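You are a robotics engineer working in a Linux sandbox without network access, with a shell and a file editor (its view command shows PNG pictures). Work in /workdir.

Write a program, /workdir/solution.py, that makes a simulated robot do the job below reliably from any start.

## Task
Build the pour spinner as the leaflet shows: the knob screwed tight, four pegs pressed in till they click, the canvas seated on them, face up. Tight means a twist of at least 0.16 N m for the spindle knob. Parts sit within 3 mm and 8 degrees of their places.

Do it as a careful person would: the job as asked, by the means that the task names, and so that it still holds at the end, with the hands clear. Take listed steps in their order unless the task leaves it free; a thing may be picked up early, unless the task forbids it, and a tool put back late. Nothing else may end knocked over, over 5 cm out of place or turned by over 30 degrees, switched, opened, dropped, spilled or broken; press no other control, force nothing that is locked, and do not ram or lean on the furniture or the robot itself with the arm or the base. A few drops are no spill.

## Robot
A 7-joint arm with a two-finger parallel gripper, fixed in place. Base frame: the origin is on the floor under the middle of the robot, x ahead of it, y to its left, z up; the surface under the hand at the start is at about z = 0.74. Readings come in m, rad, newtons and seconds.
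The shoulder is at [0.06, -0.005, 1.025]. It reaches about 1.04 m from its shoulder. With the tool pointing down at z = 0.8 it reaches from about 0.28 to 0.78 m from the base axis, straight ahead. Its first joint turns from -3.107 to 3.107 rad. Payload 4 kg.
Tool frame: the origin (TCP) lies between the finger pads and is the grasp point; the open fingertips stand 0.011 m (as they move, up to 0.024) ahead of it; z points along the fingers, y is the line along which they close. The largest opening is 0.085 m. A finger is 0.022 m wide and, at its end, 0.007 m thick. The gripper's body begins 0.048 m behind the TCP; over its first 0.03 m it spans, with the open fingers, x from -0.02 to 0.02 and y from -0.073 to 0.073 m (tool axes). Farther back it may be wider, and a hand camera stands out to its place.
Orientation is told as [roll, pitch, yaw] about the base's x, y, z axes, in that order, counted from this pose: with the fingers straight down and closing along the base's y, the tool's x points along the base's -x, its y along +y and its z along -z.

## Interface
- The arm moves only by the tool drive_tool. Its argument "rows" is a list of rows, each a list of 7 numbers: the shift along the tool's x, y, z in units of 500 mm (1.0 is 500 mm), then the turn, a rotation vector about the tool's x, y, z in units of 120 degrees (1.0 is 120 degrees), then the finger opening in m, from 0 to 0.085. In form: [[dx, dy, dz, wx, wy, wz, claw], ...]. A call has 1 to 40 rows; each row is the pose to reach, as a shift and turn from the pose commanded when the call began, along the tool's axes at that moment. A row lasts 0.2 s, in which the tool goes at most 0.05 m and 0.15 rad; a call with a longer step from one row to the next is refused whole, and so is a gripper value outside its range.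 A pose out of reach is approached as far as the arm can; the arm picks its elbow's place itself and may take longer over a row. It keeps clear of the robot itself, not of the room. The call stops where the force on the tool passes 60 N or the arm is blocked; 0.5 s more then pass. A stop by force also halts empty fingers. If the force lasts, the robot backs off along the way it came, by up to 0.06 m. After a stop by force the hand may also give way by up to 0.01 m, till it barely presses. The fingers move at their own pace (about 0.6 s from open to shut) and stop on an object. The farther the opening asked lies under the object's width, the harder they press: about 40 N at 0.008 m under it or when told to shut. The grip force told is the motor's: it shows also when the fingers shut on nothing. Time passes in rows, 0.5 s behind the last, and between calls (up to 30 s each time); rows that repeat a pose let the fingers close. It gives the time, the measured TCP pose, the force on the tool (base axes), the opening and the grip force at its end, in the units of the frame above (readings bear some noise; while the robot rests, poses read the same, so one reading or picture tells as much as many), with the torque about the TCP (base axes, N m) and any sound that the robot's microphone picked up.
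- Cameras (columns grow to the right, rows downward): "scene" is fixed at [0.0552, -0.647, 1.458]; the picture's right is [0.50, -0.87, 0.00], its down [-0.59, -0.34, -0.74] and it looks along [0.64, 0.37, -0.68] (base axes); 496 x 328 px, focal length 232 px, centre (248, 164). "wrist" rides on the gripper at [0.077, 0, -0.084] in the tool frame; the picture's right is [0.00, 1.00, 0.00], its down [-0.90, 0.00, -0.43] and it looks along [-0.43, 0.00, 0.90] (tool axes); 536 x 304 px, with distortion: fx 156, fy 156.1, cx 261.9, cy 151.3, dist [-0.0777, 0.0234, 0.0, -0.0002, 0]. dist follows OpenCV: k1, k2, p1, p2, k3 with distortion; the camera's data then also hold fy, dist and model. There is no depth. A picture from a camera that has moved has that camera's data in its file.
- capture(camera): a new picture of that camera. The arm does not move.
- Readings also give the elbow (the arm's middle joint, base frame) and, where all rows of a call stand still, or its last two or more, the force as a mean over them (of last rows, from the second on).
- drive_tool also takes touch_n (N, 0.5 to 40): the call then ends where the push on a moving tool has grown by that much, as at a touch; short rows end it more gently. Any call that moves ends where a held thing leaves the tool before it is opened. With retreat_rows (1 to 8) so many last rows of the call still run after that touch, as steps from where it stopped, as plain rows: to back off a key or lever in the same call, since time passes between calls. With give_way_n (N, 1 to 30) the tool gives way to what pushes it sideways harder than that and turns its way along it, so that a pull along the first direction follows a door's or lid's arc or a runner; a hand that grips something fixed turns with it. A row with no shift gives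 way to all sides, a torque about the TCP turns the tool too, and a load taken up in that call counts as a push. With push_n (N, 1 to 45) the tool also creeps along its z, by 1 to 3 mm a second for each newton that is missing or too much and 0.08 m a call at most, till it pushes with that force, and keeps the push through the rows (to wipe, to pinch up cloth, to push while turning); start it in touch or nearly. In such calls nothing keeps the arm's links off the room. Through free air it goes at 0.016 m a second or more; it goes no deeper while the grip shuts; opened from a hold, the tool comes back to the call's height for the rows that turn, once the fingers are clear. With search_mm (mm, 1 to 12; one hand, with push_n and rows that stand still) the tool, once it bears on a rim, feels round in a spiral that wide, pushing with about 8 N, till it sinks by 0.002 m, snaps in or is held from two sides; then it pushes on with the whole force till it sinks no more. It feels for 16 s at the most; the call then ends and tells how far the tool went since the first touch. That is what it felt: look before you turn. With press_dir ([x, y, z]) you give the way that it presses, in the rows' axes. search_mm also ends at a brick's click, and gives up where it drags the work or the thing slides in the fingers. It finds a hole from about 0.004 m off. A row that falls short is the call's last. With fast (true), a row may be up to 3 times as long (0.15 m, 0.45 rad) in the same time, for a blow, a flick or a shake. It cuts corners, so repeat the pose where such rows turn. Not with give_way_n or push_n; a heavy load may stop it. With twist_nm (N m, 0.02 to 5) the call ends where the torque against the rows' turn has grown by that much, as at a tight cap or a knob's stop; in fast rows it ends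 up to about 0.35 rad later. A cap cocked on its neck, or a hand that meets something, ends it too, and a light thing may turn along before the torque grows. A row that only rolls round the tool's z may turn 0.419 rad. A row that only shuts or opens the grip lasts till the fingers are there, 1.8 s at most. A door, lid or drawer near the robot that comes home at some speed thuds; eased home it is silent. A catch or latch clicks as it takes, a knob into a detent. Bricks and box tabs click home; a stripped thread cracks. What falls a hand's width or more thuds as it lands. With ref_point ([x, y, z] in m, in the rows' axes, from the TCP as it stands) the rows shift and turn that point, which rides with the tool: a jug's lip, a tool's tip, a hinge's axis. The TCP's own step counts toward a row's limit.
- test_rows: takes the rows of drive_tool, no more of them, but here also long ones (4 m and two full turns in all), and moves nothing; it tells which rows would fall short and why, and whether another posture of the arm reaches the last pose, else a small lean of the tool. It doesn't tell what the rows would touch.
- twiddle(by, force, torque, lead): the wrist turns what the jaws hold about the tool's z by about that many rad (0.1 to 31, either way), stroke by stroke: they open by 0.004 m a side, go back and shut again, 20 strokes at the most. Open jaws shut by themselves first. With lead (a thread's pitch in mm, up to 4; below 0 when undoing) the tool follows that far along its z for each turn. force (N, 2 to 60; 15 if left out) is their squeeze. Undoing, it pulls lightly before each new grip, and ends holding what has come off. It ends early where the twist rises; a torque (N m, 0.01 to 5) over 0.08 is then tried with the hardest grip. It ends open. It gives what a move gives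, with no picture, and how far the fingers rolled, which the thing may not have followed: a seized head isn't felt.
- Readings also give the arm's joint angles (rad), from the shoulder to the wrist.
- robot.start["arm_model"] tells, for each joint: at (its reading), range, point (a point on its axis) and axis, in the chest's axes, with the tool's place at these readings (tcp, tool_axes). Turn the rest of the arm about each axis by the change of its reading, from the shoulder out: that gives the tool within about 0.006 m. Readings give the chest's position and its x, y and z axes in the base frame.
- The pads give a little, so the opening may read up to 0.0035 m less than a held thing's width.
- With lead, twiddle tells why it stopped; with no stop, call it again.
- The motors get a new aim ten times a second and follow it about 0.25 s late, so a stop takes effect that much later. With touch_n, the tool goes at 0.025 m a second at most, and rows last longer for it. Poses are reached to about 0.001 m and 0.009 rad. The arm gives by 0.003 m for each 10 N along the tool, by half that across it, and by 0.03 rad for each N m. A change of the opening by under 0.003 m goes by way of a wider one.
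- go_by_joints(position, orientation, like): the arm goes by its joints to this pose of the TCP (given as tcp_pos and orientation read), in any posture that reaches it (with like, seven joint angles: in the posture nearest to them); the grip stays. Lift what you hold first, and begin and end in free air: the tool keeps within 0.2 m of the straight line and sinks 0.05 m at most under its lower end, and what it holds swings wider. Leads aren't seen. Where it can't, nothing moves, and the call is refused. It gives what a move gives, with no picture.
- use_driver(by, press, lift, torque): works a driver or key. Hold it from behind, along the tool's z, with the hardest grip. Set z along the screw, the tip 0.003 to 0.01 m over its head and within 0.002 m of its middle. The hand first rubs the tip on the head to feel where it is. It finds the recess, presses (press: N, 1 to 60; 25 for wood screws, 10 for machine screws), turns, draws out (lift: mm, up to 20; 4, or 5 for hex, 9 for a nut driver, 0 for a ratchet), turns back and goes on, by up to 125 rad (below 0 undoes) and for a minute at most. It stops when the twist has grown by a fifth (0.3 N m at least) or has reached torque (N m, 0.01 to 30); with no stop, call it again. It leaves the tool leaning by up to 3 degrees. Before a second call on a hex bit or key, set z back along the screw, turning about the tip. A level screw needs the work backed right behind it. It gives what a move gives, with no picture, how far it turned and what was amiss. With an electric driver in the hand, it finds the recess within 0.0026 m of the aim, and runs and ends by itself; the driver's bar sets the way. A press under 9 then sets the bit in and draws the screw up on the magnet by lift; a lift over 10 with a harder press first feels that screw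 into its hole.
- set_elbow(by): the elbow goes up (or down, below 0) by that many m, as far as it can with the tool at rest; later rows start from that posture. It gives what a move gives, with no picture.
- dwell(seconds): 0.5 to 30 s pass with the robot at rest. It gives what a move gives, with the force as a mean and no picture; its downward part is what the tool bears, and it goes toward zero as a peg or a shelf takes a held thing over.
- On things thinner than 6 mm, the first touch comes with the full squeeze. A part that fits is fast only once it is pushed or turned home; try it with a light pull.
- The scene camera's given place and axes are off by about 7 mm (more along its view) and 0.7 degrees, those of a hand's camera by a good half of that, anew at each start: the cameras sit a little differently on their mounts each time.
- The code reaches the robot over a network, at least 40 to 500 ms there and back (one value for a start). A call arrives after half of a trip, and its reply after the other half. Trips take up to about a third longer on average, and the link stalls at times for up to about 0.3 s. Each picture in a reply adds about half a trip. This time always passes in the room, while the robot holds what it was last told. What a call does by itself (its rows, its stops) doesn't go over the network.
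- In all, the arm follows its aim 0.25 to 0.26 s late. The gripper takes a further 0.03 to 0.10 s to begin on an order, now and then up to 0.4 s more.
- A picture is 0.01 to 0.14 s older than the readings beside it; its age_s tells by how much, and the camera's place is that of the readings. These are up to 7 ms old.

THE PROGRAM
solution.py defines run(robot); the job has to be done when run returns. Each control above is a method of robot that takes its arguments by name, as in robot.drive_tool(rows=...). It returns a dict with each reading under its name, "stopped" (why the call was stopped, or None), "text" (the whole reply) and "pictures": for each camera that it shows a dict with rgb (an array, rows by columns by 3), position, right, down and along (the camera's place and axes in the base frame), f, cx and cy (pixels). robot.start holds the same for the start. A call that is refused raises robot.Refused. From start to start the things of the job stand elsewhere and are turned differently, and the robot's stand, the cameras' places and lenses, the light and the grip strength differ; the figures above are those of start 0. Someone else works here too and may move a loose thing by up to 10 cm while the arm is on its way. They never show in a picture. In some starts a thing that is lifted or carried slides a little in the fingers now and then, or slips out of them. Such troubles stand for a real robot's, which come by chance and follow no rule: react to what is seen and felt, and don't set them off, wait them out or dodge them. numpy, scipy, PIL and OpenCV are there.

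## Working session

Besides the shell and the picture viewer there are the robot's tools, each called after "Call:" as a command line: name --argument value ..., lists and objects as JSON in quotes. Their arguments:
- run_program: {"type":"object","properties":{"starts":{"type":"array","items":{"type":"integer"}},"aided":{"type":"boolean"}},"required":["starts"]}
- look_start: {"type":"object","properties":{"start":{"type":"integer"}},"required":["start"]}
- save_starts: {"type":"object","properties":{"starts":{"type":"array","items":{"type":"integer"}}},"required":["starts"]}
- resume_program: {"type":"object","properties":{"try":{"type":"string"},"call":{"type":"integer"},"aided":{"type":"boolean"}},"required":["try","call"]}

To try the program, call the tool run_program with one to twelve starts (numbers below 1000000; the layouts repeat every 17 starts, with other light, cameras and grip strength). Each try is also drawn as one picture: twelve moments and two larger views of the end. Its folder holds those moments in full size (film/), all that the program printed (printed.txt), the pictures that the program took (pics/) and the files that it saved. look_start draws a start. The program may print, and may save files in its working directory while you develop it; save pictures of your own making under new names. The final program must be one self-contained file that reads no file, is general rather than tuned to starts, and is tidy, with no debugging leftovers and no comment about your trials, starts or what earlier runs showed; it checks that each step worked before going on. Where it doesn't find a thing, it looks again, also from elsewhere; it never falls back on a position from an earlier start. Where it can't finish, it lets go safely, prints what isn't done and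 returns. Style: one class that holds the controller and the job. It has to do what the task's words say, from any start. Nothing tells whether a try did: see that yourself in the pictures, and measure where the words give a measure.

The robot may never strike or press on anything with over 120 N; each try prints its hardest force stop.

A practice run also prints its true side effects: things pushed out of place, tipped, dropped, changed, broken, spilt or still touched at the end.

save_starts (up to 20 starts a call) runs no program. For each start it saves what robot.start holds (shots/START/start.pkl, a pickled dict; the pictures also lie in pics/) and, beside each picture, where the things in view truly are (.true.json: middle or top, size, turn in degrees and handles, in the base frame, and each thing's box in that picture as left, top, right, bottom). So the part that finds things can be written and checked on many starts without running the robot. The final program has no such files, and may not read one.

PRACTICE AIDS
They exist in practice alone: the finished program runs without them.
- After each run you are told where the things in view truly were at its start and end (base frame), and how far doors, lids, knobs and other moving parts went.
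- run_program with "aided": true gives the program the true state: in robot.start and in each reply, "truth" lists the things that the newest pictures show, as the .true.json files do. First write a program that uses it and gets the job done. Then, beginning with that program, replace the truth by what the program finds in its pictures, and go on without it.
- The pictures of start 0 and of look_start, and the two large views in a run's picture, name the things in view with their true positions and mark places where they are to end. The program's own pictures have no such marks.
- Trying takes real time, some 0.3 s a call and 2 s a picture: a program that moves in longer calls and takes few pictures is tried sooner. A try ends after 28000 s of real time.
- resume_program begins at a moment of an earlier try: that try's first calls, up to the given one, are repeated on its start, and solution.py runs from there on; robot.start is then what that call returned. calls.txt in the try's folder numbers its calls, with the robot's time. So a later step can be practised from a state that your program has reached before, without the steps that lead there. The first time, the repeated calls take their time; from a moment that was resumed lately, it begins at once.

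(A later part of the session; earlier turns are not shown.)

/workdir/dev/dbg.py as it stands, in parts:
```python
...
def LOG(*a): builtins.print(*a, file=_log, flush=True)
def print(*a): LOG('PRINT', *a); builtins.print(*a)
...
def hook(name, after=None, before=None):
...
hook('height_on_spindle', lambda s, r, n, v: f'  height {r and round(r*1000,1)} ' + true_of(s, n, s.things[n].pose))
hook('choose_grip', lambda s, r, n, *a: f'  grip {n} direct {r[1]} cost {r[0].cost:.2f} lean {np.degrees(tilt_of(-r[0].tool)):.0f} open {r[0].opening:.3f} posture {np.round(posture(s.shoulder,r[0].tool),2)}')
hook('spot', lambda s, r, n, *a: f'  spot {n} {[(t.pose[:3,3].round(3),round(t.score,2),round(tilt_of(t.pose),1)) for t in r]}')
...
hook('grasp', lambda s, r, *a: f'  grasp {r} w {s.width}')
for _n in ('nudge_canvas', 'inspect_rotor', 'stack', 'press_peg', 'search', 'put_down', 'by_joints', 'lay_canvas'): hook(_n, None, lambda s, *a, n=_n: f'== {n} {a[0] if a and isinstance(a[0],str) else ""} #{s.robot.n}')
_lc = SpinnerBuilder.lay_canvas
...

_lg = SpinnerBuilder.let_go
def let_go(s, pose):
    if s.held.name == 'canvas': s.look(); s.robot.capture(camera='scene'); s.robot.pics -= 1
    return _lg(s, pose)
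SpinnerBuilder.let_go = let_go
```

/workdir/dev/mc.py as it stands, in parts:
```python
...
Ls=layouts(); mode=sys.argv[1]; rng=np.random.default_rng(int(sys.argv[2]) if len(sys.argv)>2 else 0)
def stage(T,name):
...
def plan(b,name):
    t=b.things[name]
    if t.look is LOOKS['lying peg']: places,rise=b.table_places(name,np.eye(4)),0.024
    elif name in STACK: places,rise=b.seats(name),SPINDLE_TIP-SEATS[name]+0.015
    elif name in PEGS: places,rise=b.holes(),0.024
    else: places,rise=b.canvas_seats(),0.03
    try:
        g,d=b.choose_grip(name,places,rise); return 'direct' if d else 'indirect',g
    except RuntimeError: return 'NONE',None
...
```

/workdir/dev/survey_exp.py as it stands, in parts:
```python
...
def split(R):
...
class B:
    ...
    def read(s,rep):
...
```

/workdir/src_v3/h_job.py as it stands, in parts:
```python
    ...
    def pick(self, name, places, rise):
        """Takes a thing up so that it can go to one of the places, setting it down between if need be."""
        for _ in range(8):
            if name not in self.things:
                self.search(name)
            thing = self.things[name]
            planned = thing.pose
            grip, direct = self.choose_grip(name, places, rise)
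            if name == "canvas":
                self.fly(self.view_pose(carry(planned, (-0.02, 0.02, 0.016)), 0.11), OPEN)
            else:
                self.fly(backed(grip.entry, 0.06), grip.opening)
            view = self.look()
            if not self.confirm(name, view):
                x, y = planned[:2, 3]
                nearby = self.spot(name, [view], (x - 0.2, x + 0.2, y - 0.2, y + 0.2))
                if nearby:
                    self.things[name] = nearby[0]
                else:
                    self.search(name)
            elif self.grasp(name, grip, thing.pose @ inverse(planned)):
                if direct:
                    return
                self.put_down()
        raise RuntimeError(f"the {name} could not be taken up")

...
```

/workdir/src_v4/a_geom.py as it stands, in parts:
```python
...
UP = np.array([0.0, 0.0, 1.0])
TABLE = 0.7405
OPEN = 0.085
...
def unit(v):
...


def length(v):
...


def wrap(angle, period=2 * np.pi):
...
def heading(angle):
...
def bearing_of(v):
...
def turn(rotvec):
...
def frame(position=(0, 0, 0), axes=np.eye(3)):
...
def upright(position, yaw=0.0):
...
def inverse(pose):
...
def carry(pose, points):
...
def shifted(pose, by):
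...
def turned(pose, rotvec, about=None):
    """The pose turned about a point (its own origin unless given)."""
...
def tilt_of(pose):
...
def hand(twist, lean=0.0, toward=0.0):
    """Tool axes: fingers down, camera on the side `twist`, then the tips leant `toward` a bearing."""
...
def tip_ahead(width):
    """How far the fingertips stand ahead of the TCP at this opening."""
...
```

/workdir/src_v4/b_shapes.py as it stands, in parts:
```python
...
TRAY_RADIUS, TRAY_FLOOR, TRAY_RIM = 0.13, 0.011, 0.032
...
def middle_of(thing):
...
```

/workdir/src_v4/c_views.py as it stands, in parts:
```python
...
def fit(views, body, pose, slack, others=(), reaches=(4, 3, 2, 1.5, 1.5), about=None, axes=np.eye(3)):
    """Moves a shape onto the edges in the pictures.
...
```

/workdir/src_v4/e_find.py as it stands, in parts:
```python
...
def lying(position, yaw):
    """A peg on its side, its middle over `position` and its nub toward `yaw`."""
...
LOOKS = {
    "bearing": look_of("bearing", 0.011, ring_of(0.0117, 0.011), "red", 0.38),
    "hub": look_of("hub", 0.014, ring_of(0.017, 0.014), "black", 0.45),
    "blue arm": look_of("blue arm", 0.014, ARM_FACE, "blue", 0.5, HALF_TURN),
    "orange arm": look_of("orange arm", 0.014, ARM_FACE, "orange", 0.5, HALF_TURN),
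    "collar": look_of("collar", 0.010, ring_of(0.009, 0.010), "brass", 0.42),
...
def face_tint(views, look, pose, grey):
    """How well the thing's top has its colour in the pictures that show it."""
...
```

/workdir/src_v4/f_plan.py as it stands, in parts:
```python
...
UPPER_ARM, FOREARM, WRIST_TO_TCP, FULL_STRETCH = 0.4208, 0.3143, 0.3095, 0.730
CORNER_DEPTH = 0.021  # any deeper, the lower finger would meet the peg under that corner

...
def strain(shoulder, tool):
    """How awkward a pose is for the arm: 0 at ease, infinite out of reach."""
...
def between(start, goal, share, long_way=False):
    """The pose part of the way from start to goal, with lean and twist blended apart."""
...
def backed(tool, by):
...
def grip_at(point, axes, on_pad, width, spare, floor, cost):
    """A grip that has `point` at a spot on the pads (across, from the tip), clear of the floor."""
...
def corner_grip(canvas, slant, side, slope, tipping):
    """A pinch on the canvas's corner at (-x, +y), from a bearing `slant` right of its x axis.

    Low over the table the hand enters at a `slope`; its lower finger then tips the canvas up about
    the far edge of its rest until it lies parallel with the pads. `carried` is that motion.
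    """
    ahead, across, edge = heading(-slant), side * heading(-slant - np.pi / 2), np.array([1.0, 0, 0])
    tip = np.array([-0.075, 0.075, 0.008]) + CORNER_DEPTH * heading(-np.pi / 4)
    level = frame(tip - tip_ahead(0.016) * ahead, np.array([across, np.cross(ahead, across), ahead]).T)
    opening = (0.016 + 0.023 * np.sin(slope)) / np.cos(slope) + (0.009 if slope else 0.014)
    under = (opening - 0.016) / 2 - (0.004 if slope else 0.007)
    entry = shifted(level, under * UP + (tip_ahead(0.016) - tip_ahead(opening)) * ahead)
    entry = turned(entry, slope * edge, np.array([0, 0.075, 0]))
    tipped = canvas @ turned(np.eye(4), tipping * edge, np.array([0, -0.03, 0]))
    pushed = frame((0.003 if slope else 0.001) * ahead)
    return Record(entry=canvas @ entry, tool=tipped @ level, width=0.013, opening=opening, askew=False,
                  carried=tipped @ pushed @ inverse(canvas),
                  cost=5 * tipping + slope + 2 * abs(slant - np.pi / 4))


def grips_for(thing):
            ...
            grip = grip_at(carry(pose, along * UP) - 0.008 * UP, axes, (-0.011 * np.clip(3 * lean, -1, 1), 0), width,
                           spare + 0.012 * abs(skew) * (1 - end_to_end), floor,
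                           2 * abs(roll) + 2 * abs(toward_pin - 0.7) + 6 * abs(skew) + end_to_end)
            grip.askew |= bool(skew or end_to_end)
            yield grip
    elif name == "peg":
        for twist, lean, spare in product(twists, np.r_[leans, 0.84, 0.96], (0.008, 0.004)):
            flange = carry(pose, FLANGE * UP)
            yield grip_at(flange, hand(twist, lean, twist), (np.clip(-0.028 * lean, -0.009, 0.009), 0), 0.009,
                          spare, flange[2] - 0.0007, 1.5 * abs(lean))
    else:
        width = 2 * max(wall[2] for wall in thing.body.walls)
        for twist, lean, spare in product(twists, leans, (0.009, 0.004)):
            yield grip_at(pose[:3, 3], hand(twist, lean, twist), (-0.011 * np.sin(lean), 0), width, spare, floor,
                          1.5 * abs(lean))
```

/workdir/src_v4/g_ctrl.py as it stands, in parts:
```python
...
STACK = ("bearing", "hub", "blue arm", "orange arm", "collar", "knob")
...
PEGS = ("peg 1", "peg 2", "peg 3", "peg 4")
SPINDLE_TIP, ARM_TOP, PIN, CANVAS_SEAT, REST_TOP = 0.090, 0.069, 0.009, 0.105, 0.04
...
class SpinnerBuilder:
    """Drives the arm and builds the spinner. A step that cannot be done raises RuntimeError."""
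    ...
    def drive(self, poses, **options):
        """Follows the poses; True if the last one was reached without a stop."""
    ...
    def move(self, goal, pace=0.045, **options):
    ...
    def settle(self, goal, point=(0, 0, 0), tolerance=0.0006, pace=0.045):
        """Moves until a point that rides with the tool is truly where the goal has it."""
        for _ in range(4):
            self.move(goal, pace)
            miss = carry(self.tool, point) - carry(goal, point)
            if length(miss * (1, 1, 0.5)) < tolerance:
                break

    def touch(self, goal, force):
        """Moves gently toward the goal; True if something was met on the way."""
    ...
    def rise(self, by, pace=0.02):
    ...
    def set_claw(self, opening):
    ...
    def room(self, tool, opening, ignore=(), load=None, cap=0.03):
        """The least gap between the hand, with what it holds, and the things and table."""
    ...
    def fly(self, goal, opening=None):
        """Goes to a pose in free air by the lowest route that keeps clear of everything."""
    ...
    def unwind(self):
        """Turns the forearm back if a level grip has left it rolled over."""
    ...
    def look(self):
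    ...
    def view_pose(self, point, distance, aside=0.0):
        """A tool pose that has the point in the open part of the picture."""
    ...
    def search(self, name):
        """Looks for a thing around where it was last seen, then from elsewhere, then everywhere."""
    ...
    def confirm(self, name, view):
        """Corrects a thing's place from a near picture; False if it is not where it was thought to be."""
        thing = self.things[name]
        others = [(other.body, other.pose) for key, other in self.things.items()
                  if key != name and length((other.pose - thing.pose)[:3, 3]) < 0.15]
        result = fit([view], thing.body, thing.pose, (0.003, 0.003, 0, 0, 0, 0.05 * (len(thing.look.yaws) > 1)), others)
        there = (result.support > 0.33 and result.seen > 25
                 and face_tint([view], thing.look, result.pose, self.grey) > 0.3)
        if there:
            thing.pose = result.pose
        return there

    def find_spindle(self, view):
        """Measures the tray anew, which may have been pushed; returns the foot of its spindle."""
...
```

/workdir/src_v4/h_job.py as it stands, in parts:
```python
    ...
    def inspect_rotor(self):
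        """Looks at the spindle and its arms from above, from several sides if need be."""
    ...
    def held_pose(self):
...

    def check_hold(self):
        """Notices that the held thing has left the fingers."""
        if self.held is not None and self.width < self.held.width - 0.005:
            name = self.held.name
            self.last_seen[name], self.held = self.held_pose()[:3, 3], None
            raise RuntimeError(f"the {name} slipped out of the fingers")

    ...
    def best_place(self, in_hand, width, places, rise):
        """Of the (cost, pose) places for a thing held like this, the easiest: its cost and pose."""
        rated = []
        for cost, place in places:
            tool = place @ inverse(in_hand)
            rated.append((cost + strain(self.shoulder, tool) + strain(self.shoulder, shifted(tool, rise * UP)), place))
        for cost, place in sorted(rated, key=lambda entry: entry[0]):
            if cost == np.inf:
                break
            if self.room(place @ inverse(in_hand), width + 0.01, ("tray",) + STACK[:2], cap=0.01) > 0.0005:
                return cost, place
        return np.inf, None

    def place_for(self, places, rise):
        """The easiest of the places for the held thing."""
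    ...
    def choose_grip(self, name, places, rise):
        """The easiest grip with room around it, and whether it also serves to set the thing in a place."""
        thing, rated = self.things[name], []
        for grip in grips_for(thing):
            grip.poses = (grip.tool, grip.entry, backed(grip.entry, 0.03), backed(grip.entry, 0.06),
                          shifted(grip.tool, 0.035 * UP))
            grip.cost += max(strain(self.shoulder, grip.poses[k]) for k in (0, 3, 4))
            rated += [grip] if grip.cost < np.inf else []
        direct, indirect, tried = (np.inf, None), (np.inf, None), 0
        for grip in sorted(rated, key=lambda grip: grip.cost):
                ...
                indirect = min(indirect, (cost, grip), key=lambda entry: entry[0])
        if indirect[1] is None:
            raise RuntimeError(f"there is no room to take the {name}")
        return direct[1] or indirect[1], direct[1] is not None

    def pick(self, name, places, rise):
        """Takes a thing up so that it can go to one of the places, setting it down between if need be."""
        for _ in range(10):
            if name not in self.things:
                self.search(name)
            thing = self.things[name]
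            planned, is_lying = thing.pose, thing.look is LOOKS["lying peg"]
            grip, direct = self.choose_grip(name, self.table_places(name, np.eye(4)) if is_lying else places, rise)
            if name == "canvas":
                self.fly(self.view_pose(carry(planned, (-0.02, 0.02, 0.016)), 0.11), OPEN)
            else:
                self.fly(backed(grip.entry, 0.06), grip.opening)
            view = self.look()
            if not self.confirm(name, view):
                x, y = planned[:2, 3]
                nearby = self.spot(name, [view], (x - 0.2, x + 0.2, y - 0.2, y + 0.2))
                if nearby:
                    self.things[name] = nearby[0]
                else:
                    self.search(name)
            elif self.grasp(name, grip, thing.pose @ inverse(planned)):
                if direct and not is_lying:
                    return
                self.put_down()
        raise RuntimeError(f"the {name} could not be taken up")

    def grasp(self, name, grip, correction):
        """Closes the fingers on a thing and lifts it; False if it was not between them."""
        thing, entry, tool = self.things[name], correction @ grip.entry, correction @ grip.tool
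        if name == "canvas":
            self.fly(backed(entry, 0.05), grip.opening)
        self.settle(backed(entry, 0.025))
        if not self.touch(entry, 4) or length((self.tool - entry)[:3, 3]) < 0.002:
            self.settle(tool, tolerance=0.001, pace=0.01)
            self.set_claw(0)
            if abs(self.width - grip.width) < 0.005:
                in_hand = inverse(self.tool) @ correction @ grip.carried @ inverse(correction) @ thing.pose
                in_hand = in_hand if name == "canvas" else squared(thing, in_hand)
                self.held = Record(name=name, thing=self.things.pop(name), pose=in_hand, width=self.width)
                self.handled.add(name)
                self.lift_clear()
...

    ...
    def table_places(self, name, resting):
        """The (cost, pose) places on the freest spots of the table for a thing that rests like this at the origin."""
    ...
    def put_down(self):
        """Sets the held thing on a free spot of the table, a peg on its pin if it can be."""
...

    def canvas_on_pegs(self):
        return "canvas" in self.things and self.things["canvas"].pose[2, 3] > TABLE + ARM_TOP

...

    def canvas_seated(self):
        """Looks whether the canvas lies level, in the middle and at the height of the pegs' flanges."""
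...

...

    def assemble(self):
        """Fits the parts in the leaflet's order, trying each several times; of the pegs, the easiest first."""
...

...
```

```bash
cd /workdir; python - <<'E'
import re
def sub(f,a,b,n=1):
    s=open(f).read(); assert s.count(a)==n,(f,a,s.count(a)); open(f,'w').write(s.replace(a,b))
F,G,H='src/f_plan.py','src/g_ctrl.py','src/h_job.py'
sub(F,'''    pushed = frame((0.003 if slope else 0.001) * ahead)
''','''    pushed = frame(np.interp(np.degrees(slope), (0, 25, 35, 45), (0.001, 0.003, 0.002, -0.004)) * ahead)
''')
sub(F,'''    the far edge of its rest until it lies parallel with the pads. `carried` is that motion.
''','''    the far edge of its rest until it lies parallel with the pads. `carried` is that motion, in which
    the canvas also slides a little: away from a flat finger, down a steep one.
''')
sub(F,'''            yield grip_at(flange, hand(twist, lean, twist), (np.clip(-0.028 * lean, -0.009, 0.009), 0), 0.009,
                          spare, flange[2] - 0.0007, 1.5 * abs(lean))
''','''            grip = grip_at(flange, hand(twist, lean, twist), (np.clip(-0.028 * lean, -0.009, 0.009), 0), 0.009,
                           spare, flange[2] - 0.0007, 1.5 * abs(lean))
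            grip.askew = abs(lean) > 0.45
            yield grip
''')
s=open(F).read().rstrip('\n')
s+='''


def drags_for(peg):
    """The ways to bear on a lying peg so that it sits in the groove between the fingertips."""
    back = carry(peg.pose, 0.02 * UP) + 0.007 * UP
    for way, lean, roll, aside in product((0, np.pi), np.radians(range(-45, 61, 15)), (0, -0.3, 0.3, -0.6, 0.6),
                                          (0, -0.002, 0.002)):
        twist = bearing_of(peg.pose[:3, 2]) + way
        yield grip_at(back + aside * heading(twist + np.pi / 2), turn(roll * heading(twist)) @ hand(twist, lean, twist),
                      (-0.011 * np.clip(5 * lean, -1, 1), 0), GROOVE, 0, back[2] - 0.002,
                      abs(lean) + 4 * abs(roll) + 200 * abs(aside))
'''
open(F,'w').write(s)
sub(F,'''CORNER_DEPTH = 0.021 ''','''GROOVE = 0.007
CORNER_DEPTH = 0.021 ''')
sub(G,'''        there = (result.support > 0.33 and result.seen > 25
                 and face_tint([view], thing.look, result.pose, self.grey) > 0.3)
''','''        tinted = face_tint([view], thing.look, result.pose, self.grey) > 0.3
        there = result.seen > 25 and result.support > (0.33 if tinted else 0.62)
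''')
sub(H,'''            if self.room(place @ inverse(in_hand), width + 0.01, ("tray",) + STACK[:2], cap=0.01) > 0.0005:
''','''            beneath = ("tray",) + STACK[:2] if self.over_tray(place) else ()
            if self.room(place @ inverse(in_hand), width + 0.01, beneath, cap=0.01) > (0.0005 if beneath else 0.004):
''')
sub(H,'''    def check_hold(self):''','''    def over_tray(self, pose):
        return length((pose - self.things["tray"].pose)[:2, 3]) < TRAY_RADIUS

    def check_hold(self):''')
sub(H,'''        """The easiest grip with room around it, and whether it also serves to set the thing in a place."""''','''        """The easiest grip with room around it, if any, and whether it also serves to set the thing in a place."""''')
sub(H,'''        if indirect[1] is None:
            raise RuntimeError(f"there is no room to take the {name}")
''','')
s=open(H).read()
a=s.index('    def pick(self'); b=s.index('    def grasp(self')
s=s[:a]+'''    def pick(self, name, places, rise):
        """Takes a thing up so that it can go to one of the places, setting it down between if need be."""
        misses = 0
        for _ in range(12):
            if name not in self.things:
                self.search(name)
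            thing = self.things[name]
            planned, is_lying = thing.pose, thing.look is LOOKS["lying peg"]
            grip, direct = self.choose_grip(name, self.table_places(name, np.eye(4)) if is_lying else places, rise)
            if grip is None or misses == 2:
                misses = 0
                self.make_room(name)
                continue
            if name == "canvas":
                self.fly(self.view_pose(carry(planned, (-0.02, 0.02, 0.016)), 0.11), OPEN)
            else:
                self.fly(backed(grip.entry, 0.06), grip.opening)
            if not self.confirm(name, self.look()):
                self.search(name)
            elif not self.grasp(name, grip, thing.pose @ inverse(planned)):
                misses += 1
            elif direct and not is_lying:
                return
            else:
                self.put_down()
        raise RuntimeError(f"the {name} could not be taken up")

    def make_room(self, name):
        """Turns the arms away from a thing under them, or draws a lying peg into the open; then finds it anew."""
        thing, by = self.things[name], 0.0
        if "blue arm" in self.done and name != "canvas" and self.over_tray(thing.pose):
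            self.inspect_rotor()
            spot = carry(inverse(self.things["blue arm"].pose), middle_of(thing))
            by = wrap(bearing_of(spot) - np.pi / 4, np.pi / 2)
        if abs(by) > 0.2:
            self.turn_rotor(by)
        elif thing.look is LOOKS["lying peg"]:
            self.drag(name)
        self.search(name)

    def turn_rotor(self, by):
        """Turns the arms on the spindle, with one of them loose between the fingers."""
        rotor = self.things["blue arm"].pose
        angles = np.arange(0, 4, 1 if "orange arm" in self.done else 2) * np.pi / 2
        forks = [rotor @ frame(0.042 * heading(angle) + (0.003 + tip_ahead(0.027)) * UP, hand(angle + way))
                 for angle in angles for way in (0, np.pi)]
        arc = min(([turned(fork, share * by * UP, rotor[:3, 3]) for share in np.linspace(0, 1, 12)] for fork in forks),
                  key=lambda poses: strain(self.shoulder, poses[0]) + strain(self.shoulder, poses[-1]))
        self.fly(shifted(arc[0], 0.06 * UP), 0.027)
        self.settle(shifted(arc[0], 0.02 * UP))
        if not self.touch(arc[0], 4):
            self.drive(arc[1:], touch_n=6)
        self.rise(0.06)
        self.inspect_rotor()

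    def drag(self, name):
        """Bears on a lying peg with the fingertips and draws it to where the open fingers fit round it."""
        peg = self.things[name]
        around = frame(middle_of(peg) + (tip_ahead(0.034) - 0.002) * UP, hand(bearing_of(peg.pose[:3, 2])))
        ways = sorted((0.035 * heading(angle) for angle in np.arange(12) * np.pi / 6),
                      key=lambda way: 0.02 * way @ peg.pose[:3, 3] - self.room(shifted(around, way), 0.034, (name,)))
        tools = sorted(drags_for(peg), key=lambda grip: grip.cost + strain(self.shoulder, grip.tool))
        tools = [grip.tool for grip in tools if strain(self.shoulder, backed(grip.tool, 0.04)) < np.inf
                 and strain(self.shoulder, grip.tool) < np.inf
                 and all(self.room(backed(grip.tool, by), GROOVE, (name,), cap=0.003) > 0.001 for by in (0, 0.02, 0.04))]
        for way, tool in product(ways[:5], tools[:20]):
            if all(self.room(shifted(tool, k / 4 * way), GROOVE, (name,), cap=0.003) > 0.001 for k in (1, 2, 3, 4)):
                self.fly(backed(tool, 0.04), GROOVE)
                self.settle(backed(tool, 0.012))
                self.move(shifted(tool, 0.003 * UP))
                if self.touch(shifted(tool, -0.005 * UP), 2):
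                    self.move(shifted(self.aim, way), 0.004, push_n=4, press_dir=(tool[:3, :3].T @ -UP).tolist())
                self.rise(0.004)
                self.move(backed(self.aim, 0.04), 0.02)
                return
        raise RuntimeError(f"there is no room to take the {name}")

'''+s[b:]
a=s.index('        for _ in range(4):\n            if self.canvas_seated()'); b=s.index('    def canvas_on_pegs')
s=s[:a]+'''        correction = np.zeros(3)
        for nudges in range(6):
            off, down = self.measure_canvas()
            if down and length(off) < (0.0015 if nudges < 3 else 0.0022):
                return
            correction -= 0.7 * off * (nudges > 0 and down)
            self.nudge_canvas(off, correction)
        raise RuntimeError("the canvas is not down in the middle of the pegs")

'''+s[b:]
a=s.index('    def canvas_seated'); b=s.index('    def assemble')
s=s[:a]+'''    def measure_canvas(self):
        """How far the canvas lies off the spindle's axis, and whether it is level on the pegs' flanges."""
        canvas = self.things["canvas"]
        centre = self.things["tray"].pose[:3, 3] + CANVAS_SEAT * UP
        self.fly(self.view_pose(centre + 0.016 * UP, 0.1), OPEN)
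        view = self.look()
        centre = self.find_spindle(view) + CANVAS_SEAT * UP
        yaw = bearing_of(canvas.pose[:3, 0])
        starts = [upright(centre, yaw), upright(centre + 0.008 * UP, yaw), canvas.pose]
        starts += [upright(centre + 0.005 * UP + 0.008 * heading(yaw + k * np.pi / 2), yaw) for k in range(4)]
        best = max((fit([view], canvas.body, start, (0.005, 0.005, 0.005, 0.05, 0.05, 0.05),
                        reaches=(12, 8, 5, 3, 2, 1.5, 1.5)) for start in starts), key=lambda result: result.support)
        if best.support < 0.45:
            self.last_seen["canvas"] = self.things.pop("canvas").pose[:3, 3]
            raise RuntimeError("the canvas is not to be seen on the pegs")
        canvas.pose, off = best.pose, best.pose[:3, 3] - centre
        return off * (1, 1, 0), off[2] < 0.003 and tilt_of(best.pose) < 0.03

    def nudge_canvas(self, off, correction):
        """Pushes the canvas toward the middle, with the shut fingers on the edges that stand out."""
        self.unwind()
        centre = self.things["tray"].pose[:3, 3] + CANVAS_SEAT * UP
        yaw = bearing_of(self.things["canvas"].pose[:3, 0])
        for side in (heading(yaw + k * np.pi / 2) for k in range(4)):
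            if side @ off < 0.4 * length(off):
                continue
            tips = centre + (0.075 + 0.011 + side @ correction) * side + 0.002 * UP
            options = [hand(bearing_of(way * side), lean, bearing_of(tips - self.shoulder))
                       for way in (1, -1) for lean in (0, 0.15, 0.3)]
            tool = min((backed(frame(tips, axes), tip_ahead(0)) for axes in options),
                       key=lambda tool: min(strain(self.shoulder, tool), 50) + tilt_of(-tool))
            clear = shifted(tool, (side @ off + 0.012) * side)
            self.fly(shifted(clear, 0.04 * UP), 0.0)
            if not self.touch(clear, 3):
                self.settle(clear)
                self.touch(tool, 2)
            self.move(clear, 0.01)
            self.rise(0.04)

'''+s[b:]
open(H,'w').write(s)
E
grep -n "canvas_seated" dev/*.py src/*.py
```

```text
dev/dbg.py:57:hook('canvas_seated', lambda s, r: f'  seated {r} off {((s.things["canvas"].pose-s.things["tray"].pose)[:3,3]*1000-105*UP).round(1)} ' + true_of(s, 'canvas', s.things['canvas'].pose))
```

```bash
cd /workdir; python - <<'E'
def sub(f,a,b,n=1):
    s=open(f).read(); assert s.count(a)==n,(f,a,s.count(a)); open(f,'w').write(s.replace(a,b))
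H='src/h_job.py'
sub(H,'''        correction = np.zeros(3)
        for nudges''','''        correction, was_down = np.zeros(3), False
        for nudges''')
sub(H,'''            correction -= 0.7 * off * (nudges > 0 and down)
''','''            correction, was_down = correction - 0.7 * off * was_down, down
''')
D='dev/dbg.py'
sub(D,"hook('canvas_seated', lambda s, r: f'  seated {r} off","hook('measure_canvas', lambda s, r: f'  seated {r[1]} off")
sub(D,"lambda s, r, n, *a: f'  grip {n} direct","lambda s, r, n, *a: f'  grip {n} NONE' if r[0] is None else f'  grip {n} direct")
sub(D,"for _n in ('nudge_canvas',","for _n in ('make_room', 'turn_rotor', 'drag', 'nudge_canvas',")
sub(D,"""
_lg = SpinnerBuilder.let_go
def let_go(s, pose):
    if s.held.name == 'canvas': s.look(); s.robot.capture(camera='scene'); s.robot.pics -= 1
    return _lg(s, pose)
SpinnerBuilder.let_go = let_go
""","")
sub('dev/mc.py',"g,d=b.choose_grip(name,places,rise); return 'direct' if d else 'indirect',g","g,d=b.choose_grip(name,places,rise); return 'NONE' if g is None else 'direct' if d else 'indirect',g")
E
cat > dev/mc2.py <<'E'
exec(open('/workdir/dev/mc.py').read().split('import collections')[0])
import collections
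stats=collections.Counter()
for n,T in list(Ls.items())*2:
    name='peg %d'%rng.integers(1,5); b=stage(T,name); t=b.things[name]; tray=T['tray'][:3,3]
    for _ in range(999):
        r=0.125*np.sqrt(rng.uniform()); a=rng.uniform(0,7); yaw=rng.uniform(0,7)
        if rng.uniform()<0.2: r=0.113; yaw=a+np.pi/2*rng.choice([-1,1])+rng.normal()*0.1
        P=lying(tray+r*heading(a)+TRAY_FLOOR*UP,yaw); pts=carry(P,t.body.points); rr=np.linalg.norm((pts-tray)[:,:2],axis=1)
        if rr.max()<0.1265 and rr.min()>0.022: break
    t.pose=P; t.look=LOOKS['lying peg']; t.floor=TABLE+TRAY_FLOOR
    seq=[]
    def turn_rotor(by):
        seq.append(f'turn {by:.2f}')
        for k in b.done[2:]: b.things[k].pose=turned(b.things[k].pose,by*UP,tray)
    b.turn_rotor=turn_rotor; b.inspect_rotor=lambda:0; b.search=lambda n:0; b.settle=b.rise=lambda *a:0; b.touch=lambda *a:True
    def fly(g,o): b.aim=g; seq.append(f'drag lean {np.degrees(tilt_of(-g)):.0f}')
    def move(g,*a,**k):
        if 'push_n' in k: t.pose=shifted(t.pose,(g-b.aim)[:3,3]); seq.append(f'r{length((middle_of(t)-tray)[:2]):.3f}')
    b.fly=fly; b.move=move; t0=time.time()
    for _ in range(5):
        res,g=plan(b,name)
        if g is not None: seq.append(f'{res} lean {np.degrees(tilt_of(-g.tool)):.0f} open {g.opening:.3f} cost {g.cost:.1f}'); break
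        try: b.make_room(name)
        except RuntimeError: seq.append('STUCK'); break
    print(n,f'r {r:.3f} rel yaw {np.degrees(wrap(yaw-a,np.pi)):.0f}',seq,f'{time.time()-t0:.0f}s',flush=True)
E
(timeout 550 python dev/mc2.py peg 1 > /tmp/m1.txt 2>&1 &) ; timeout 550 python dev/mc2.py peg 2 > /tmp/m2.txt 2>&1; cat /tmp/m1.txt /tmp/m2.txt
```

```text
0 r 0.081 rel yaw 12 ['indirect lean 17 open 0.032 cost 1.7'] 3s
1 r 0.113 rel yaw 86 ['indirect lean 42 open 0.037 cost 1.9'] 19s
2 r 0.064 rel yaw -8 ['turn -0.25', 'STUCK'] 6s
3 r 0.031 rel yaw 85 ['turn 0.56', 'STUCK'] 6s
4 r 0.064 rel yaw 47 ['turn 0.38', 'drag lean 15', 'r0.094', 'indirect lean 14 open 0.032 cost 1.7'] 15s
5 r 0.048 rel yaw -55 ['turn 0.24', 'STUCK'] 8s
6 r 0.113 rel yaw -88 ['indirect lean 42 open 0.037 cost 2.1'] 5s
7 r 0.113 rel yaw -85 ['indirect lean 30 open 0.037 cost 3.5'] 5s
8 r 0.113 rel yaw -86 ['indirect lean 61 open 0.037 cost 2.8'] 2s
9 r 0.113 rel yaw -90 ['indirect lean 33 open 0.037 cost 2.2'] 8s
10 r 0.106 rel yaw -89 ['indirect lean 20 open 0.071 cost 2.3'] 8s
11 r 0.062 rel yaw -74 ['indirect lean 40 open 0.071 cost 3.3'] 5s
12 r 0.104 rel yaw -81 ['indirect lean 20 open 0.037 cost 1.9'] 4s
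13 r 0.102 rel yaw 52 ['indirect lean 42 open 0.043 cost 3.4'] 7s
14 r 0.067 rel yaw -0 ['direct lean 60 open 0.032 cost 0.5'] 4s
15 r 0.058 rel yaw -30 ['indirect lean 24 open 0.032 cost 2.4'] 5s
16 r 0.054 rel yaw -64 ['indirect lean 50 open 0.071 cost 2.3'] 3s
0 r 0.069 rel yaw 39 ['indirect lean 40 open 0.071 cost 3.9'] 3s
1 r 0.067 rel yaw 58 ['turn -0.26', 'drag lean 15', 'r0.099', 'indirect lean 14 open 0.024 cost 2.7'] 6s
2 r 0.064 rel yaw 82 ['turn 0.45', 'STUCK'] 4s
3 r 0.075 rel yaw 65 ['indirect lean 24 open 0.043 cost 5.2'] 3s
4 r 0.076 rel yaw 40 ['indirect lean 10 open 0.037 cost 2.9'] 6s
5 r 0.078 rel yaw -75 ['direct lean 20 open 0.032 cost 0.6'] 15s
6 r 0.063 rel yaw -4 ['turn -0.26', 'STUCK'] 6s
7 r 0.113 rel yaw 89 ['indirect lean 24 open 0.037 cost 2.5'] 10s
8 r 0.050 rel yaw 40 ['turn -0.41', 'STUCK'] 6s
9 r 0.113 rel yaw 87 ['indirect lean 24 open 0.037 cost 2.3'] 3s
10 r 0.055 rel yaw -34 ['drag lean 17', 'r0.080', 'direct lean 40 open 0.032 cost 0.3'] 13s
11 r 0.097 rel yaw -21 ['indirect lean 60 open 0.071 cost 3.5'] 3s
12 r 0.113 rel yaw 87 ['indirect lean 40 open 0.037 cost 1.4'] 15s
13 r 0.113 rel yaw -86 ['turn 0.69', 'indirect lean 42 open 0.037 cost 2.1'] 12s
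14 r 0.038 rel yaw -84 ['turn -0.32', 'drag lean 37', 'r0.073', 'indirect lean 17 open 0.032 cost 2.1'] 11s
15 r 0.078 rel yaw 35 ['indirect lean 17 open 0.032 cost 1.3'] 16s
16 r 0.113 rel yaw 86 ['indirect lean 30 open 0.037 cost 3.6'] 4s
0 r 0.068 rel yaw 70 ['drag lean 15', 'r0.092', 'indirect lean 24 open 0.032 cost 1.3'] 8s
1 r 0.102 rel yaw 84 ['indirect lean 20 open 0.071 cost 2.3'] 12s
2 r 0.078 rel yaw 64 ['indirect lean 0 open 0.071 cost 2.3'] 7s
3 r 0.113 rel yaw -89 ['indirect lean 61 open 0.037 cost 5.1'] 3s
4 r 0.103 rel yaw -82 ['turn 0.45', 'indirect lean 17 open 0.032 cost 1.6'] 9s
5 r 0.096 rel yaw 10 ['indirect lean 24 open 0.037 cost 2.5'] 4s
6 r 0.098 rel yaw 47 ['turn 0.31', 'drag lean 17', 'r0.069', 'turn -0.24', 'drag lean 15', 'r0.095', 'indirect lean 14 open 0.032 cost 2.3'] 15s
7 r 0.084 rel yaw -25 ['indirect lean 0 open 0.043 cost 3.9'] 6s
8 r 0.113 rel yaw -86 ['indirect lean 10 open 0.037 cost 3.6'] 3s
9 r 0.097 rel yaw -37 ['indirect lean 0 open 0.032 cost 1.2'] 14s
10 r 0.089 rel yaw -75 ['indirect lean 0 open 0.071 cost 2.2'] 13s
11 r 0.089 rel yaw 64 ['direct lean 30 open 0.032 cost 0.4'] 9s
12 r 0.093 rel yaw -78 ['indirect lean 30 open 0.071 cost 2.3'] 3s
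13 r 0.071 rel yaw -43 ['indirect lean 40 open 0.071 cost 3.0'] 3s
14 r 0.090 rel yaw 57 ['indirect lean 10 open 0.071 cost 3.6'] 2s
15 r 0.069 rel yaw 48 ['indirect lean 50 open 0.071 cost 2.9'] 2s
16 r 0.113 rel yaw 86 ['indirect lean 10 open 0.037 cost 2.9'] 7s
0 r 0.078 rel yaw -36 ['indirect lean 0 open 0.037 cost 2.5'] 11s
1 r 0.057 rel yaw 83 ['indirect lean 50 open 0.071 cost 2.9'] 9s
2 r 0.099 rel yaw 80 ['indirect lean 30 open 0.071 cost 3.9'] 3s
3 r 0.049 rel yaw 71 ['turn 0.37', 'drag lean 17', 'r0.084', 'direct lean 20 open 0.032 cost 0.6'] 20s
4 r 0.107 rel yaw 77 ['indirect lean 10 open 0.024 cost 1.4'] 5s
5 r 0.081 rel yaw -37 ['indirect lean 24 open 0.024 cost 2.9'] 6s
6 r 0.090 rel yaw -74 ['indirect lean 10 open 0.071 cost 2.3'] 5s
7 r 0.113 rel yaw 84 ['turn 0.68', 'indirect lean 0 open 0.037 cost 2.8'] 12s
8 r 0.034 rel yaw 78 ['turn -0.29', 'STUCK'] 6s
9 r 0.087 rel yaw -80 ['indirect lean 20 open 0.071 cost 2.2'] 11s
10 r 0.113 rel yaw -82 ['indirect lean 17 open 0.037 cost 3.6'] 5s
11 r 0.067 rel yaw -72 ['turn -0.26', 'indirect lean 17 open 0.032 cost 1.4'] 8s
12 r 0.064 rel yaw -7 ['turn -0.70', 'STUCK'] 6s
13 r 0.052 rel yaw -68 ['indirect lean 17 open 0.032 cost 2.0'] 4s
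14 r 0.088 rel yaw -67 ['indirect lean 20 open 0.071 cost 2.3'] 17s
15 r 0.050 rel yaw 51 ['turn 0.47', 'drag lean 34', 'r0.084', 'indirect lean 42 open 0.032 cost 0.7'] 25s
16 r 0.085 rel yaw 57 ['direct lean 40 open 0.032 cost 0.2'] 4s
```

```bash
cd /workdir; cat > /tmp/a.py <<'E'
sys_argv=1
import sys; sys.argv=['x','peg','1']
exec(open('/workdir/dev/mc.py').read().split('import collections')[0])
T=Ls[2]
for r,rel,a in ((0.064,0,0.785),(0.064,0,-2.356),(0.064,3.14,-2.356),(0.064,1.43,0.785),(0.048,-0.96,2.356),(0.033,1.5,2.356)):
    name='peg 1'; b=stage(T,name); t=b.things[name]; tray=T['tray'][:3,3]
    t.pose=lying(tray+r*heading(a)+TRAY_FLOOR*UP,a+rel); t.look=LOOKS['lying peg']; t.floor=TABLE+TRAY_FLOOR
    peg=t
    around = frame(middle_of(peg) + (tip_ahead(0.034) - 0.002) * UP, hand(bearing_of(peg.pose[:3, 2])))
    print(r,rel,a,[round(1000*b.room(shifted(around,0.035*heading(a+k*np.pi/6)),0.034,(name,))) for k in range(12)])
    gs=sorted(drags_for(peg),key=lambda g:g.cost+strain(b.shoulder,g.tool))
    for g in gs[:3]:
        print('  ',round(g.cost,2),round(strain(b.shoulder,g.tool),2),[ (k,round(1000*b.room(backed(g.tool,by),GROOVE,[n for n in b.things if n!=k]))) for by in (0,0.02) for k in b.things if k!=name and b.room(backed(g.tool,by),GROOVE,[n for n in b.things if n!=k])<0.003])
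    print('  free',sum(strain(b.shoulder,g.tool)<np.inf and all(b.room(backed(g.tool,by),GROOVE,(name,),cap=0.003)>0.001 for by in (0,0.02,0.04)) for g in gs), 'reach',sum(strain(b.shoulder,g.tool)<np.inf for g in gs))
E
python /tmp/a.py
```

```text
0.064 0 0.785 [8, 7, -5, -4, -5, -5, -5, -5, -5, -4, -5, 7]
   0.96 0.35 [('blue arm', 1), ('orange arm', 1), ('peg 2', -2)]
   1.22 0.12 [('blue arm', 2), ('orange arm', 2), ('peg 2', -2)]
   1.22 0.19 [('blue arm', 2), ('orange arm', 2), ('peg 2', -2)]
  free 4 reach 96
0.064 0 -2.356 [8, 7, -5, -4, -5, -5, -5, -5, -5, -4, -5, 7]
   0.96 0.11 [('blue arm', 1), ('orange arm', 1), ('peg 3', -2), ('peg 4', -2)]
   0.96 0.19 [('blue arm', 1), ('orange arm', 1), ('peg 3', -2), ('peg 4', -2)]
   1.22 0.08 [('blue arm', 2), ('orange arm', 2), ('peg 3', -2), ('peg 4', -2)]
  free 31 reach 110
0.064 3.14 -2.356 [8, 5, -5, -4, -5, -5, -5, -5, -5, -4, -5, 5]
   0.96 0.11 [('peg 3', -2), ('peg 4', -2)]
   0.96 0.19 [('peg 3', -2), ('peg 4', -2)]
   1.22 0.08 [('peg 3', -4), ('peg 4', -4)]
  free 45 reach 108
0.064 1.43 0.785 [2, 0, -5, -5, -5, -6, -6, -6, -5, -5, -5, 6]
   1.22 0.03 [('orange arm', 3)]
   0.96 0.52 [('orange arm', 1)]
   1.48 0.08 [('blue arm', -2), ('peg 2', -2), ('peg 2', -4)]
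  free 26 reach 108
0.048 -0.96 2.356 [1, 3, -5, -5, -6, -6, -6, -6, 1, -5, -5, -4]
   0.96 0.1 [('hub', -1), ('blue arm', -1), ('orange arm', -2), ('knob', -2), ('collar', -2), ('orange arm', 3), ('knob', 0)]
   0.96 0.21 [('hub', -1), ('blue arm', -1), ('orange arm', -2), ('knob', -2), ('collar', -2), ('orange arm', 3), ('knob', 0)]
   1.22 0.07 [('hub', 2), ('blue arm', -2), ('orange arm', -6), ('peg 3', 3), ('knob', -4), ('tray', 2), ('collar', -2), ('orange arm', 3), ('peg 3', 3), ('knob', -3), ('tray', 2)]
  free 11 reach 129
0.033 1.5 2.356 [-3, -5, -5, -5, -5, -6, -6, -6, -6, -5, -5, -5]
   0.96 0.08 [('hub', -5), ('blue arm', -6), ('orange arm', -6), ('knob', -2), ('tray', 1), ('collar', -4), ('hub', -3), ('blue arm', -6), ('orange arm', -2), ('knob', 0), ('tray', 3), ('collar', 2)]
   0.96 0.23 [('hub', -5), ('blue arm', -6), ('orange arm', -6), ('knob', -2), ('tray', 1), ('collar', -4), ('hub', -3), ('blue arm', -6), ('orange arm', -2), ('knob', 0), ('tray', 3), ('collar', 2)]
   1.22 0.06 [('hub', -7), ('blue arm', -6), ('orange arm', -4), ('peg 2', 1), ('knob', -2), ('tray', 1), ('collar', -5), ('hub', -3), ('blue arm', -7), ('orange arm', 0), ('knob', -1), ('collar', 3)]
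  free 0 reach 125
```

```bash
cd /workdir; python - <<'E'
F,H='src/f_plan.py','src/h_job.py'
s=open(F).read(); a=s.index('def drags_for')
s=s[:a]+'''def drags_for(peg):
    """The ways to bear on a lying peg, each with the bearings in which it then follows the fingers:
    any if it sits in the groove between the fingertips, else those along its axis."""
    yaw = bearing_of(peg.pose[:3, 2])
    for along, skew, lean, roll in product((0.014, 0.022, 0.03), np.arange(8) * np.pi / 4,
                                           np.radians(range(-30, 61, 15)), (0, -0.3, 0.3)):
        back, twist, in_groove = carry(peg.pose, along * UP) + 0.007 * UP, yaw + skew, abs(np.sin(skew)) < 0.1
        for aside in (0, -0.002, 0.002) if in_groove else (0,):
            drag = grip_at(back + aside * heading(yaw + np.pi / 2), turn(roll * heading(twist)) @ hand(twist, lean, twist),
                           (-0.011 * np.clip(5 * lean, -1, 1), 0), GROOVE * in_groove, 0, back[2] - 0.002,
                           abs(lean) + 4 * abs(roll) + 200 * abs(aside) + 50 * abs(along - 0.022) + 1 - in_groove)
            drag.bearings = yaw + np.arange(0, 12, 1 if in_groove else 6) * np.pi / 6
            yield drag
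'''
open(F,'w').write(s)
s=open(H).read(); a=s.index('    def drag(self'); b=s.index('    def grasp(self')
s=s[:a]+'''    def choose_drag(self, name):
        """How to bear on a lying peg, and the shift after which the open fingers best fit round it."""
        peg, yielding = self.things[name], [name] + [part for part in self.done if part in PEGS or "arm" in part]
        around = frame(middle_of(peg) + (tip_ahead(0.034) - 0.002) * UP, hand(bearing_of(peg.pose[:3, 2])))
        drags, options = list(drags_for(peg)), []
        ways = {bearing: 0.035 * heading(bearing) for drag in drags for bearing in drag.bearings}
        costs = {bearing: 8 * way @ peg.pose[:3, 3] - 400 * self.room(shifted(around, way), 0.034, yielding)
                 for bearing, way in ways.items()}
        for drag in drags:
            poses = [backed(drag.tool, by) for by in (0, 0.02, 0.04)]
            drag.cost += max(strain(self.shoulder, pose) for pose in poses)
            if drag.cost < np.inf and all(self.room(pose, drag.width, (name,), cap=0.003) > 0.001 for pose in poses):
                options += [(drag.cost + costs[bearing], drag, ways[bearing]) for bearing in drag.bearings]
        for _, drag, way in sorted(options, key=lambda option: option[0]):
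            if all(self.room(shifted(drag.tool, k / 4 * way), drag.width, yielding, cap=0.003) > 0.001
                   for k in range(1, 5)):
                return drag, way
        raise RuntimeError(f"there is no room to take the {name}")

    def drag(self, name):
        """Bears on a lying peg with the fingertips and draws it into the open."""
        drag, way = self.choose_drag(name)
        self.fly(backed(drag.tool, 0.04), drag.width)
        self.settle(backed(drag.tool, 0.012))
        self.move(shifted(drag.tool, 0.003 * UP))
        if self.touch(shifted(drag.tool, -0.005 * UP), 2):
            self.move(shifted(self.aim, way), 0.004, push_n=4, press_dir=(self.aim[:3, :3].T @ -UP).tolist())
        self.rise(0.004)
        self.move(backed(self.aim, 0.04), 0.02)

'''+s[b:]
open(H,'w').write(s)
E
cat > /tmp/edit.py <<'E'
s=open('/workdir/dev/mc2.py').read()
s=s.replace("r=0.125*np.sqrt(rng.uniform())","r=rng.uniform(0.03,0.075)").replace("if rng.uniform()<0.2","if rng.uniform()<0.0").replace("list(Ls.items())*2","Ls.items()").replace("range(5):","range(8):")
open('/workdir/dev/mc3.py','w').write(s)
E
python /tmp/edit.py; (timeout 550 python dev/mc3.py peg 1 > /tmp/m1.txt 2>&1 &) ; timeout 550 python dev/mc3.py peg 2 > /tmp/m2.txt 2>&1; sleep 20; cat /tmp/m1.txt /tmp/m2.txt
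```

```text
0 r 0.073 rel yaw -37 ['indirect lean 17 open 0.037 cost 2.6'] 4s
1 r 0.031 rel yaw -86 ['turn -0.22', 'STUCK'] 9s
2 r 0.044 rel yaw 52 ['indirect lean 60 open 0.071 cost 2.4'] 4s
3 r 0.052 rel yaw -8 ['turn -0.20', 'drag lean 0', 'r0.086', 'indirect lean 17 open 0.032 cost 1.4'] 15s
4 r 0.035 rel yaw 61 ['turn 0.43', 'drag lean 61', 'r0.060', 'turn 0.54', 'drag lean 0', 'r0.084', 'turn -0.37', 'indirect lean 0 open 0.032 cost 1.2'] 25s
5 r 0.071 rel yaw 16 ['indirect lean 17 open 0.043 cost 4.6'] 3s
6 r 0.059 rel yaw 76 ['turn 0.47', 'drag lean 15', 'r0.076', 'indirect lean 10 open 0.063 cost 2.8'] 8s
7 r 0.068 rel yaw 1 ['turn -0.36', 'direct lean 40 open 0.032 cost 0.1'] 9s
8 r 0.067 rel yaw 42 ['indirect lean 50 open 0.071 cost 2.5'] 6s
9 r 0.066 rel yaw -44 ['indirect lean 40 open 0.071 cost 3.3'] 5s
10 r 0.069 rel yaw -79 ['indirect lean 30 open 0.071 cost 2.3'] 11s
11 r 0.059 rel yaw 46 ['turn -0.46', 'drag lean 15', 'r0.088', 'indirect lean 0 open 0.037 cost 3.1'] 9s
12 r 0.059 rel yaw 64 ['drag lean 15', 'r0.066', 'indirect lean 17 open 0.043 cost 4.5'] 7s
13 r 0.052 rel yaw -9 ['indirect lean 10 open 0.037 cost 2.2'] 5s
14 r 0.060 rel yaw -37 ['turn -0.63', 'drag lean 0', 'r0.048', 'turn -0.62', 'drag lean 0', 'r0.083', 'indirect lean 0 open 0.024 cost 2.3'] 19s
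15 r 0.060 rel yaw 30 ['turn -0.64', 'indirect lean 14 open 0.032 cost 1.7'] 10s
0 r 0.043 rel yaw 70 ['STUCK'] 6s
1 r 0.063 rel yaw -53 ['indirect lean 40 open 0.071 cost 2.3'] 6s
2 r 0.055 rel yaw -67 ['indirect lean 17 open 0.032 cost 1.3'] 4s
3 r 0.049 rel yaw -46 ['indirect lean 0 open 0.071 cost 3.5'] 4s
4 r 0.038 rel yaw 66 ['drag lean 34', 'r0.061', 'indirect lean 40 open 0.071 cost 3.3'] 11s
5 r 0.065 rel yaw 63 ['indirect lean 17 open 0.032 cost 1.3'] 11s
6 r 0.061 rel yaw -82 ['indirect lean 10 open 0.071 cost 2.3'] 2s
7 r 0.053 rel yaw -72 ['indirect lean 14 open 0.032 cost 1.7'] 4s
8 r 0.058 rel yaw 47 ['turn 0.31', 'drag lean 15', 'r0.058', 'turn 0.61', 'drag lean 0', 'r0.061', 'turn 0.59', 'indirect lean 17 open 0.032 cost 1.4'] 28s
9 r 0.045 rel yaw 57 ['indirect lean 60 open 0.071 cost 2.3'] 3s
10 r 0.062 rel yaw -3 ['indirect lean 10 open 0.032 cost 0.8'] 5s
11 r 0.047 rel yaw 27 ['indirect lean 51 open 0.032 cost 4.1'] 2s
12 r 0.050 rel yaw 53 ['indirect lean 50 open 0.071 cost 2.3'] 8s
13 r 0.072 rel yaw -71 ['turn -0.24', 'indirect lean 24 open 0.037 cost 2.5'] 6s
14 r 0.073 rel yaw 5 ['indirect lean 20 open 0.032 cost 1.0'] 12s
15 r 0.044 rel yaw -43 ['indirect lean 17 open 0.043 cost 4.3'] 3s
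16 r 0.044 rel yaw 48 ['turn 0.37', 'drag lean 17', 'r0.078', 'indirect lean 10 open 0.032 cost 0.9'] 21s
```

```bash
cd /workdir; cat > dev/stress.py <<'E'

_pick = SpinnerBuilder.pick; _dropped = set()
def pick(s, name, places, rise):
    _pick(s, name, places, rise)
    if name in DROP and name not in _dropped:
        _dropped.add(name); rng = np.random.default_rng(int(abs(s.tool[0, 3]) * 1e6) % 99991)
        seat = s.place_for(places, rise); over = shifted(seat, rise * UP) @ inverse(s.held.pose)
        if name in PEGS: goal = shifted(over, rng.uniform(0.02, 0.06) * unit((s.aim - over)[:3, 3] * (1, 1, 0)))
        else: goal = between(shifted(s.aim, (over[2, 3] - s.aim[2, 3]) * UP), over, rng.uniform(0.2, 0.9))
        s.fly(goal); LOG('DROP', name, s.held_pose()[:3, 3] - s.things['tray'].pose[:3, 3])
        s.set_claw(s.held.width + 0.004); s.drive([s.aim] * 2); s.set_claw(0); s.check_hold()
SpinnerBuilder.pick = pick
E
(echo "DROP = PEGS"; cat dev/stress.py) > /tmp/tail.py; dev/mk /tmp/tail.py
```

```text
1773 solution.py
```

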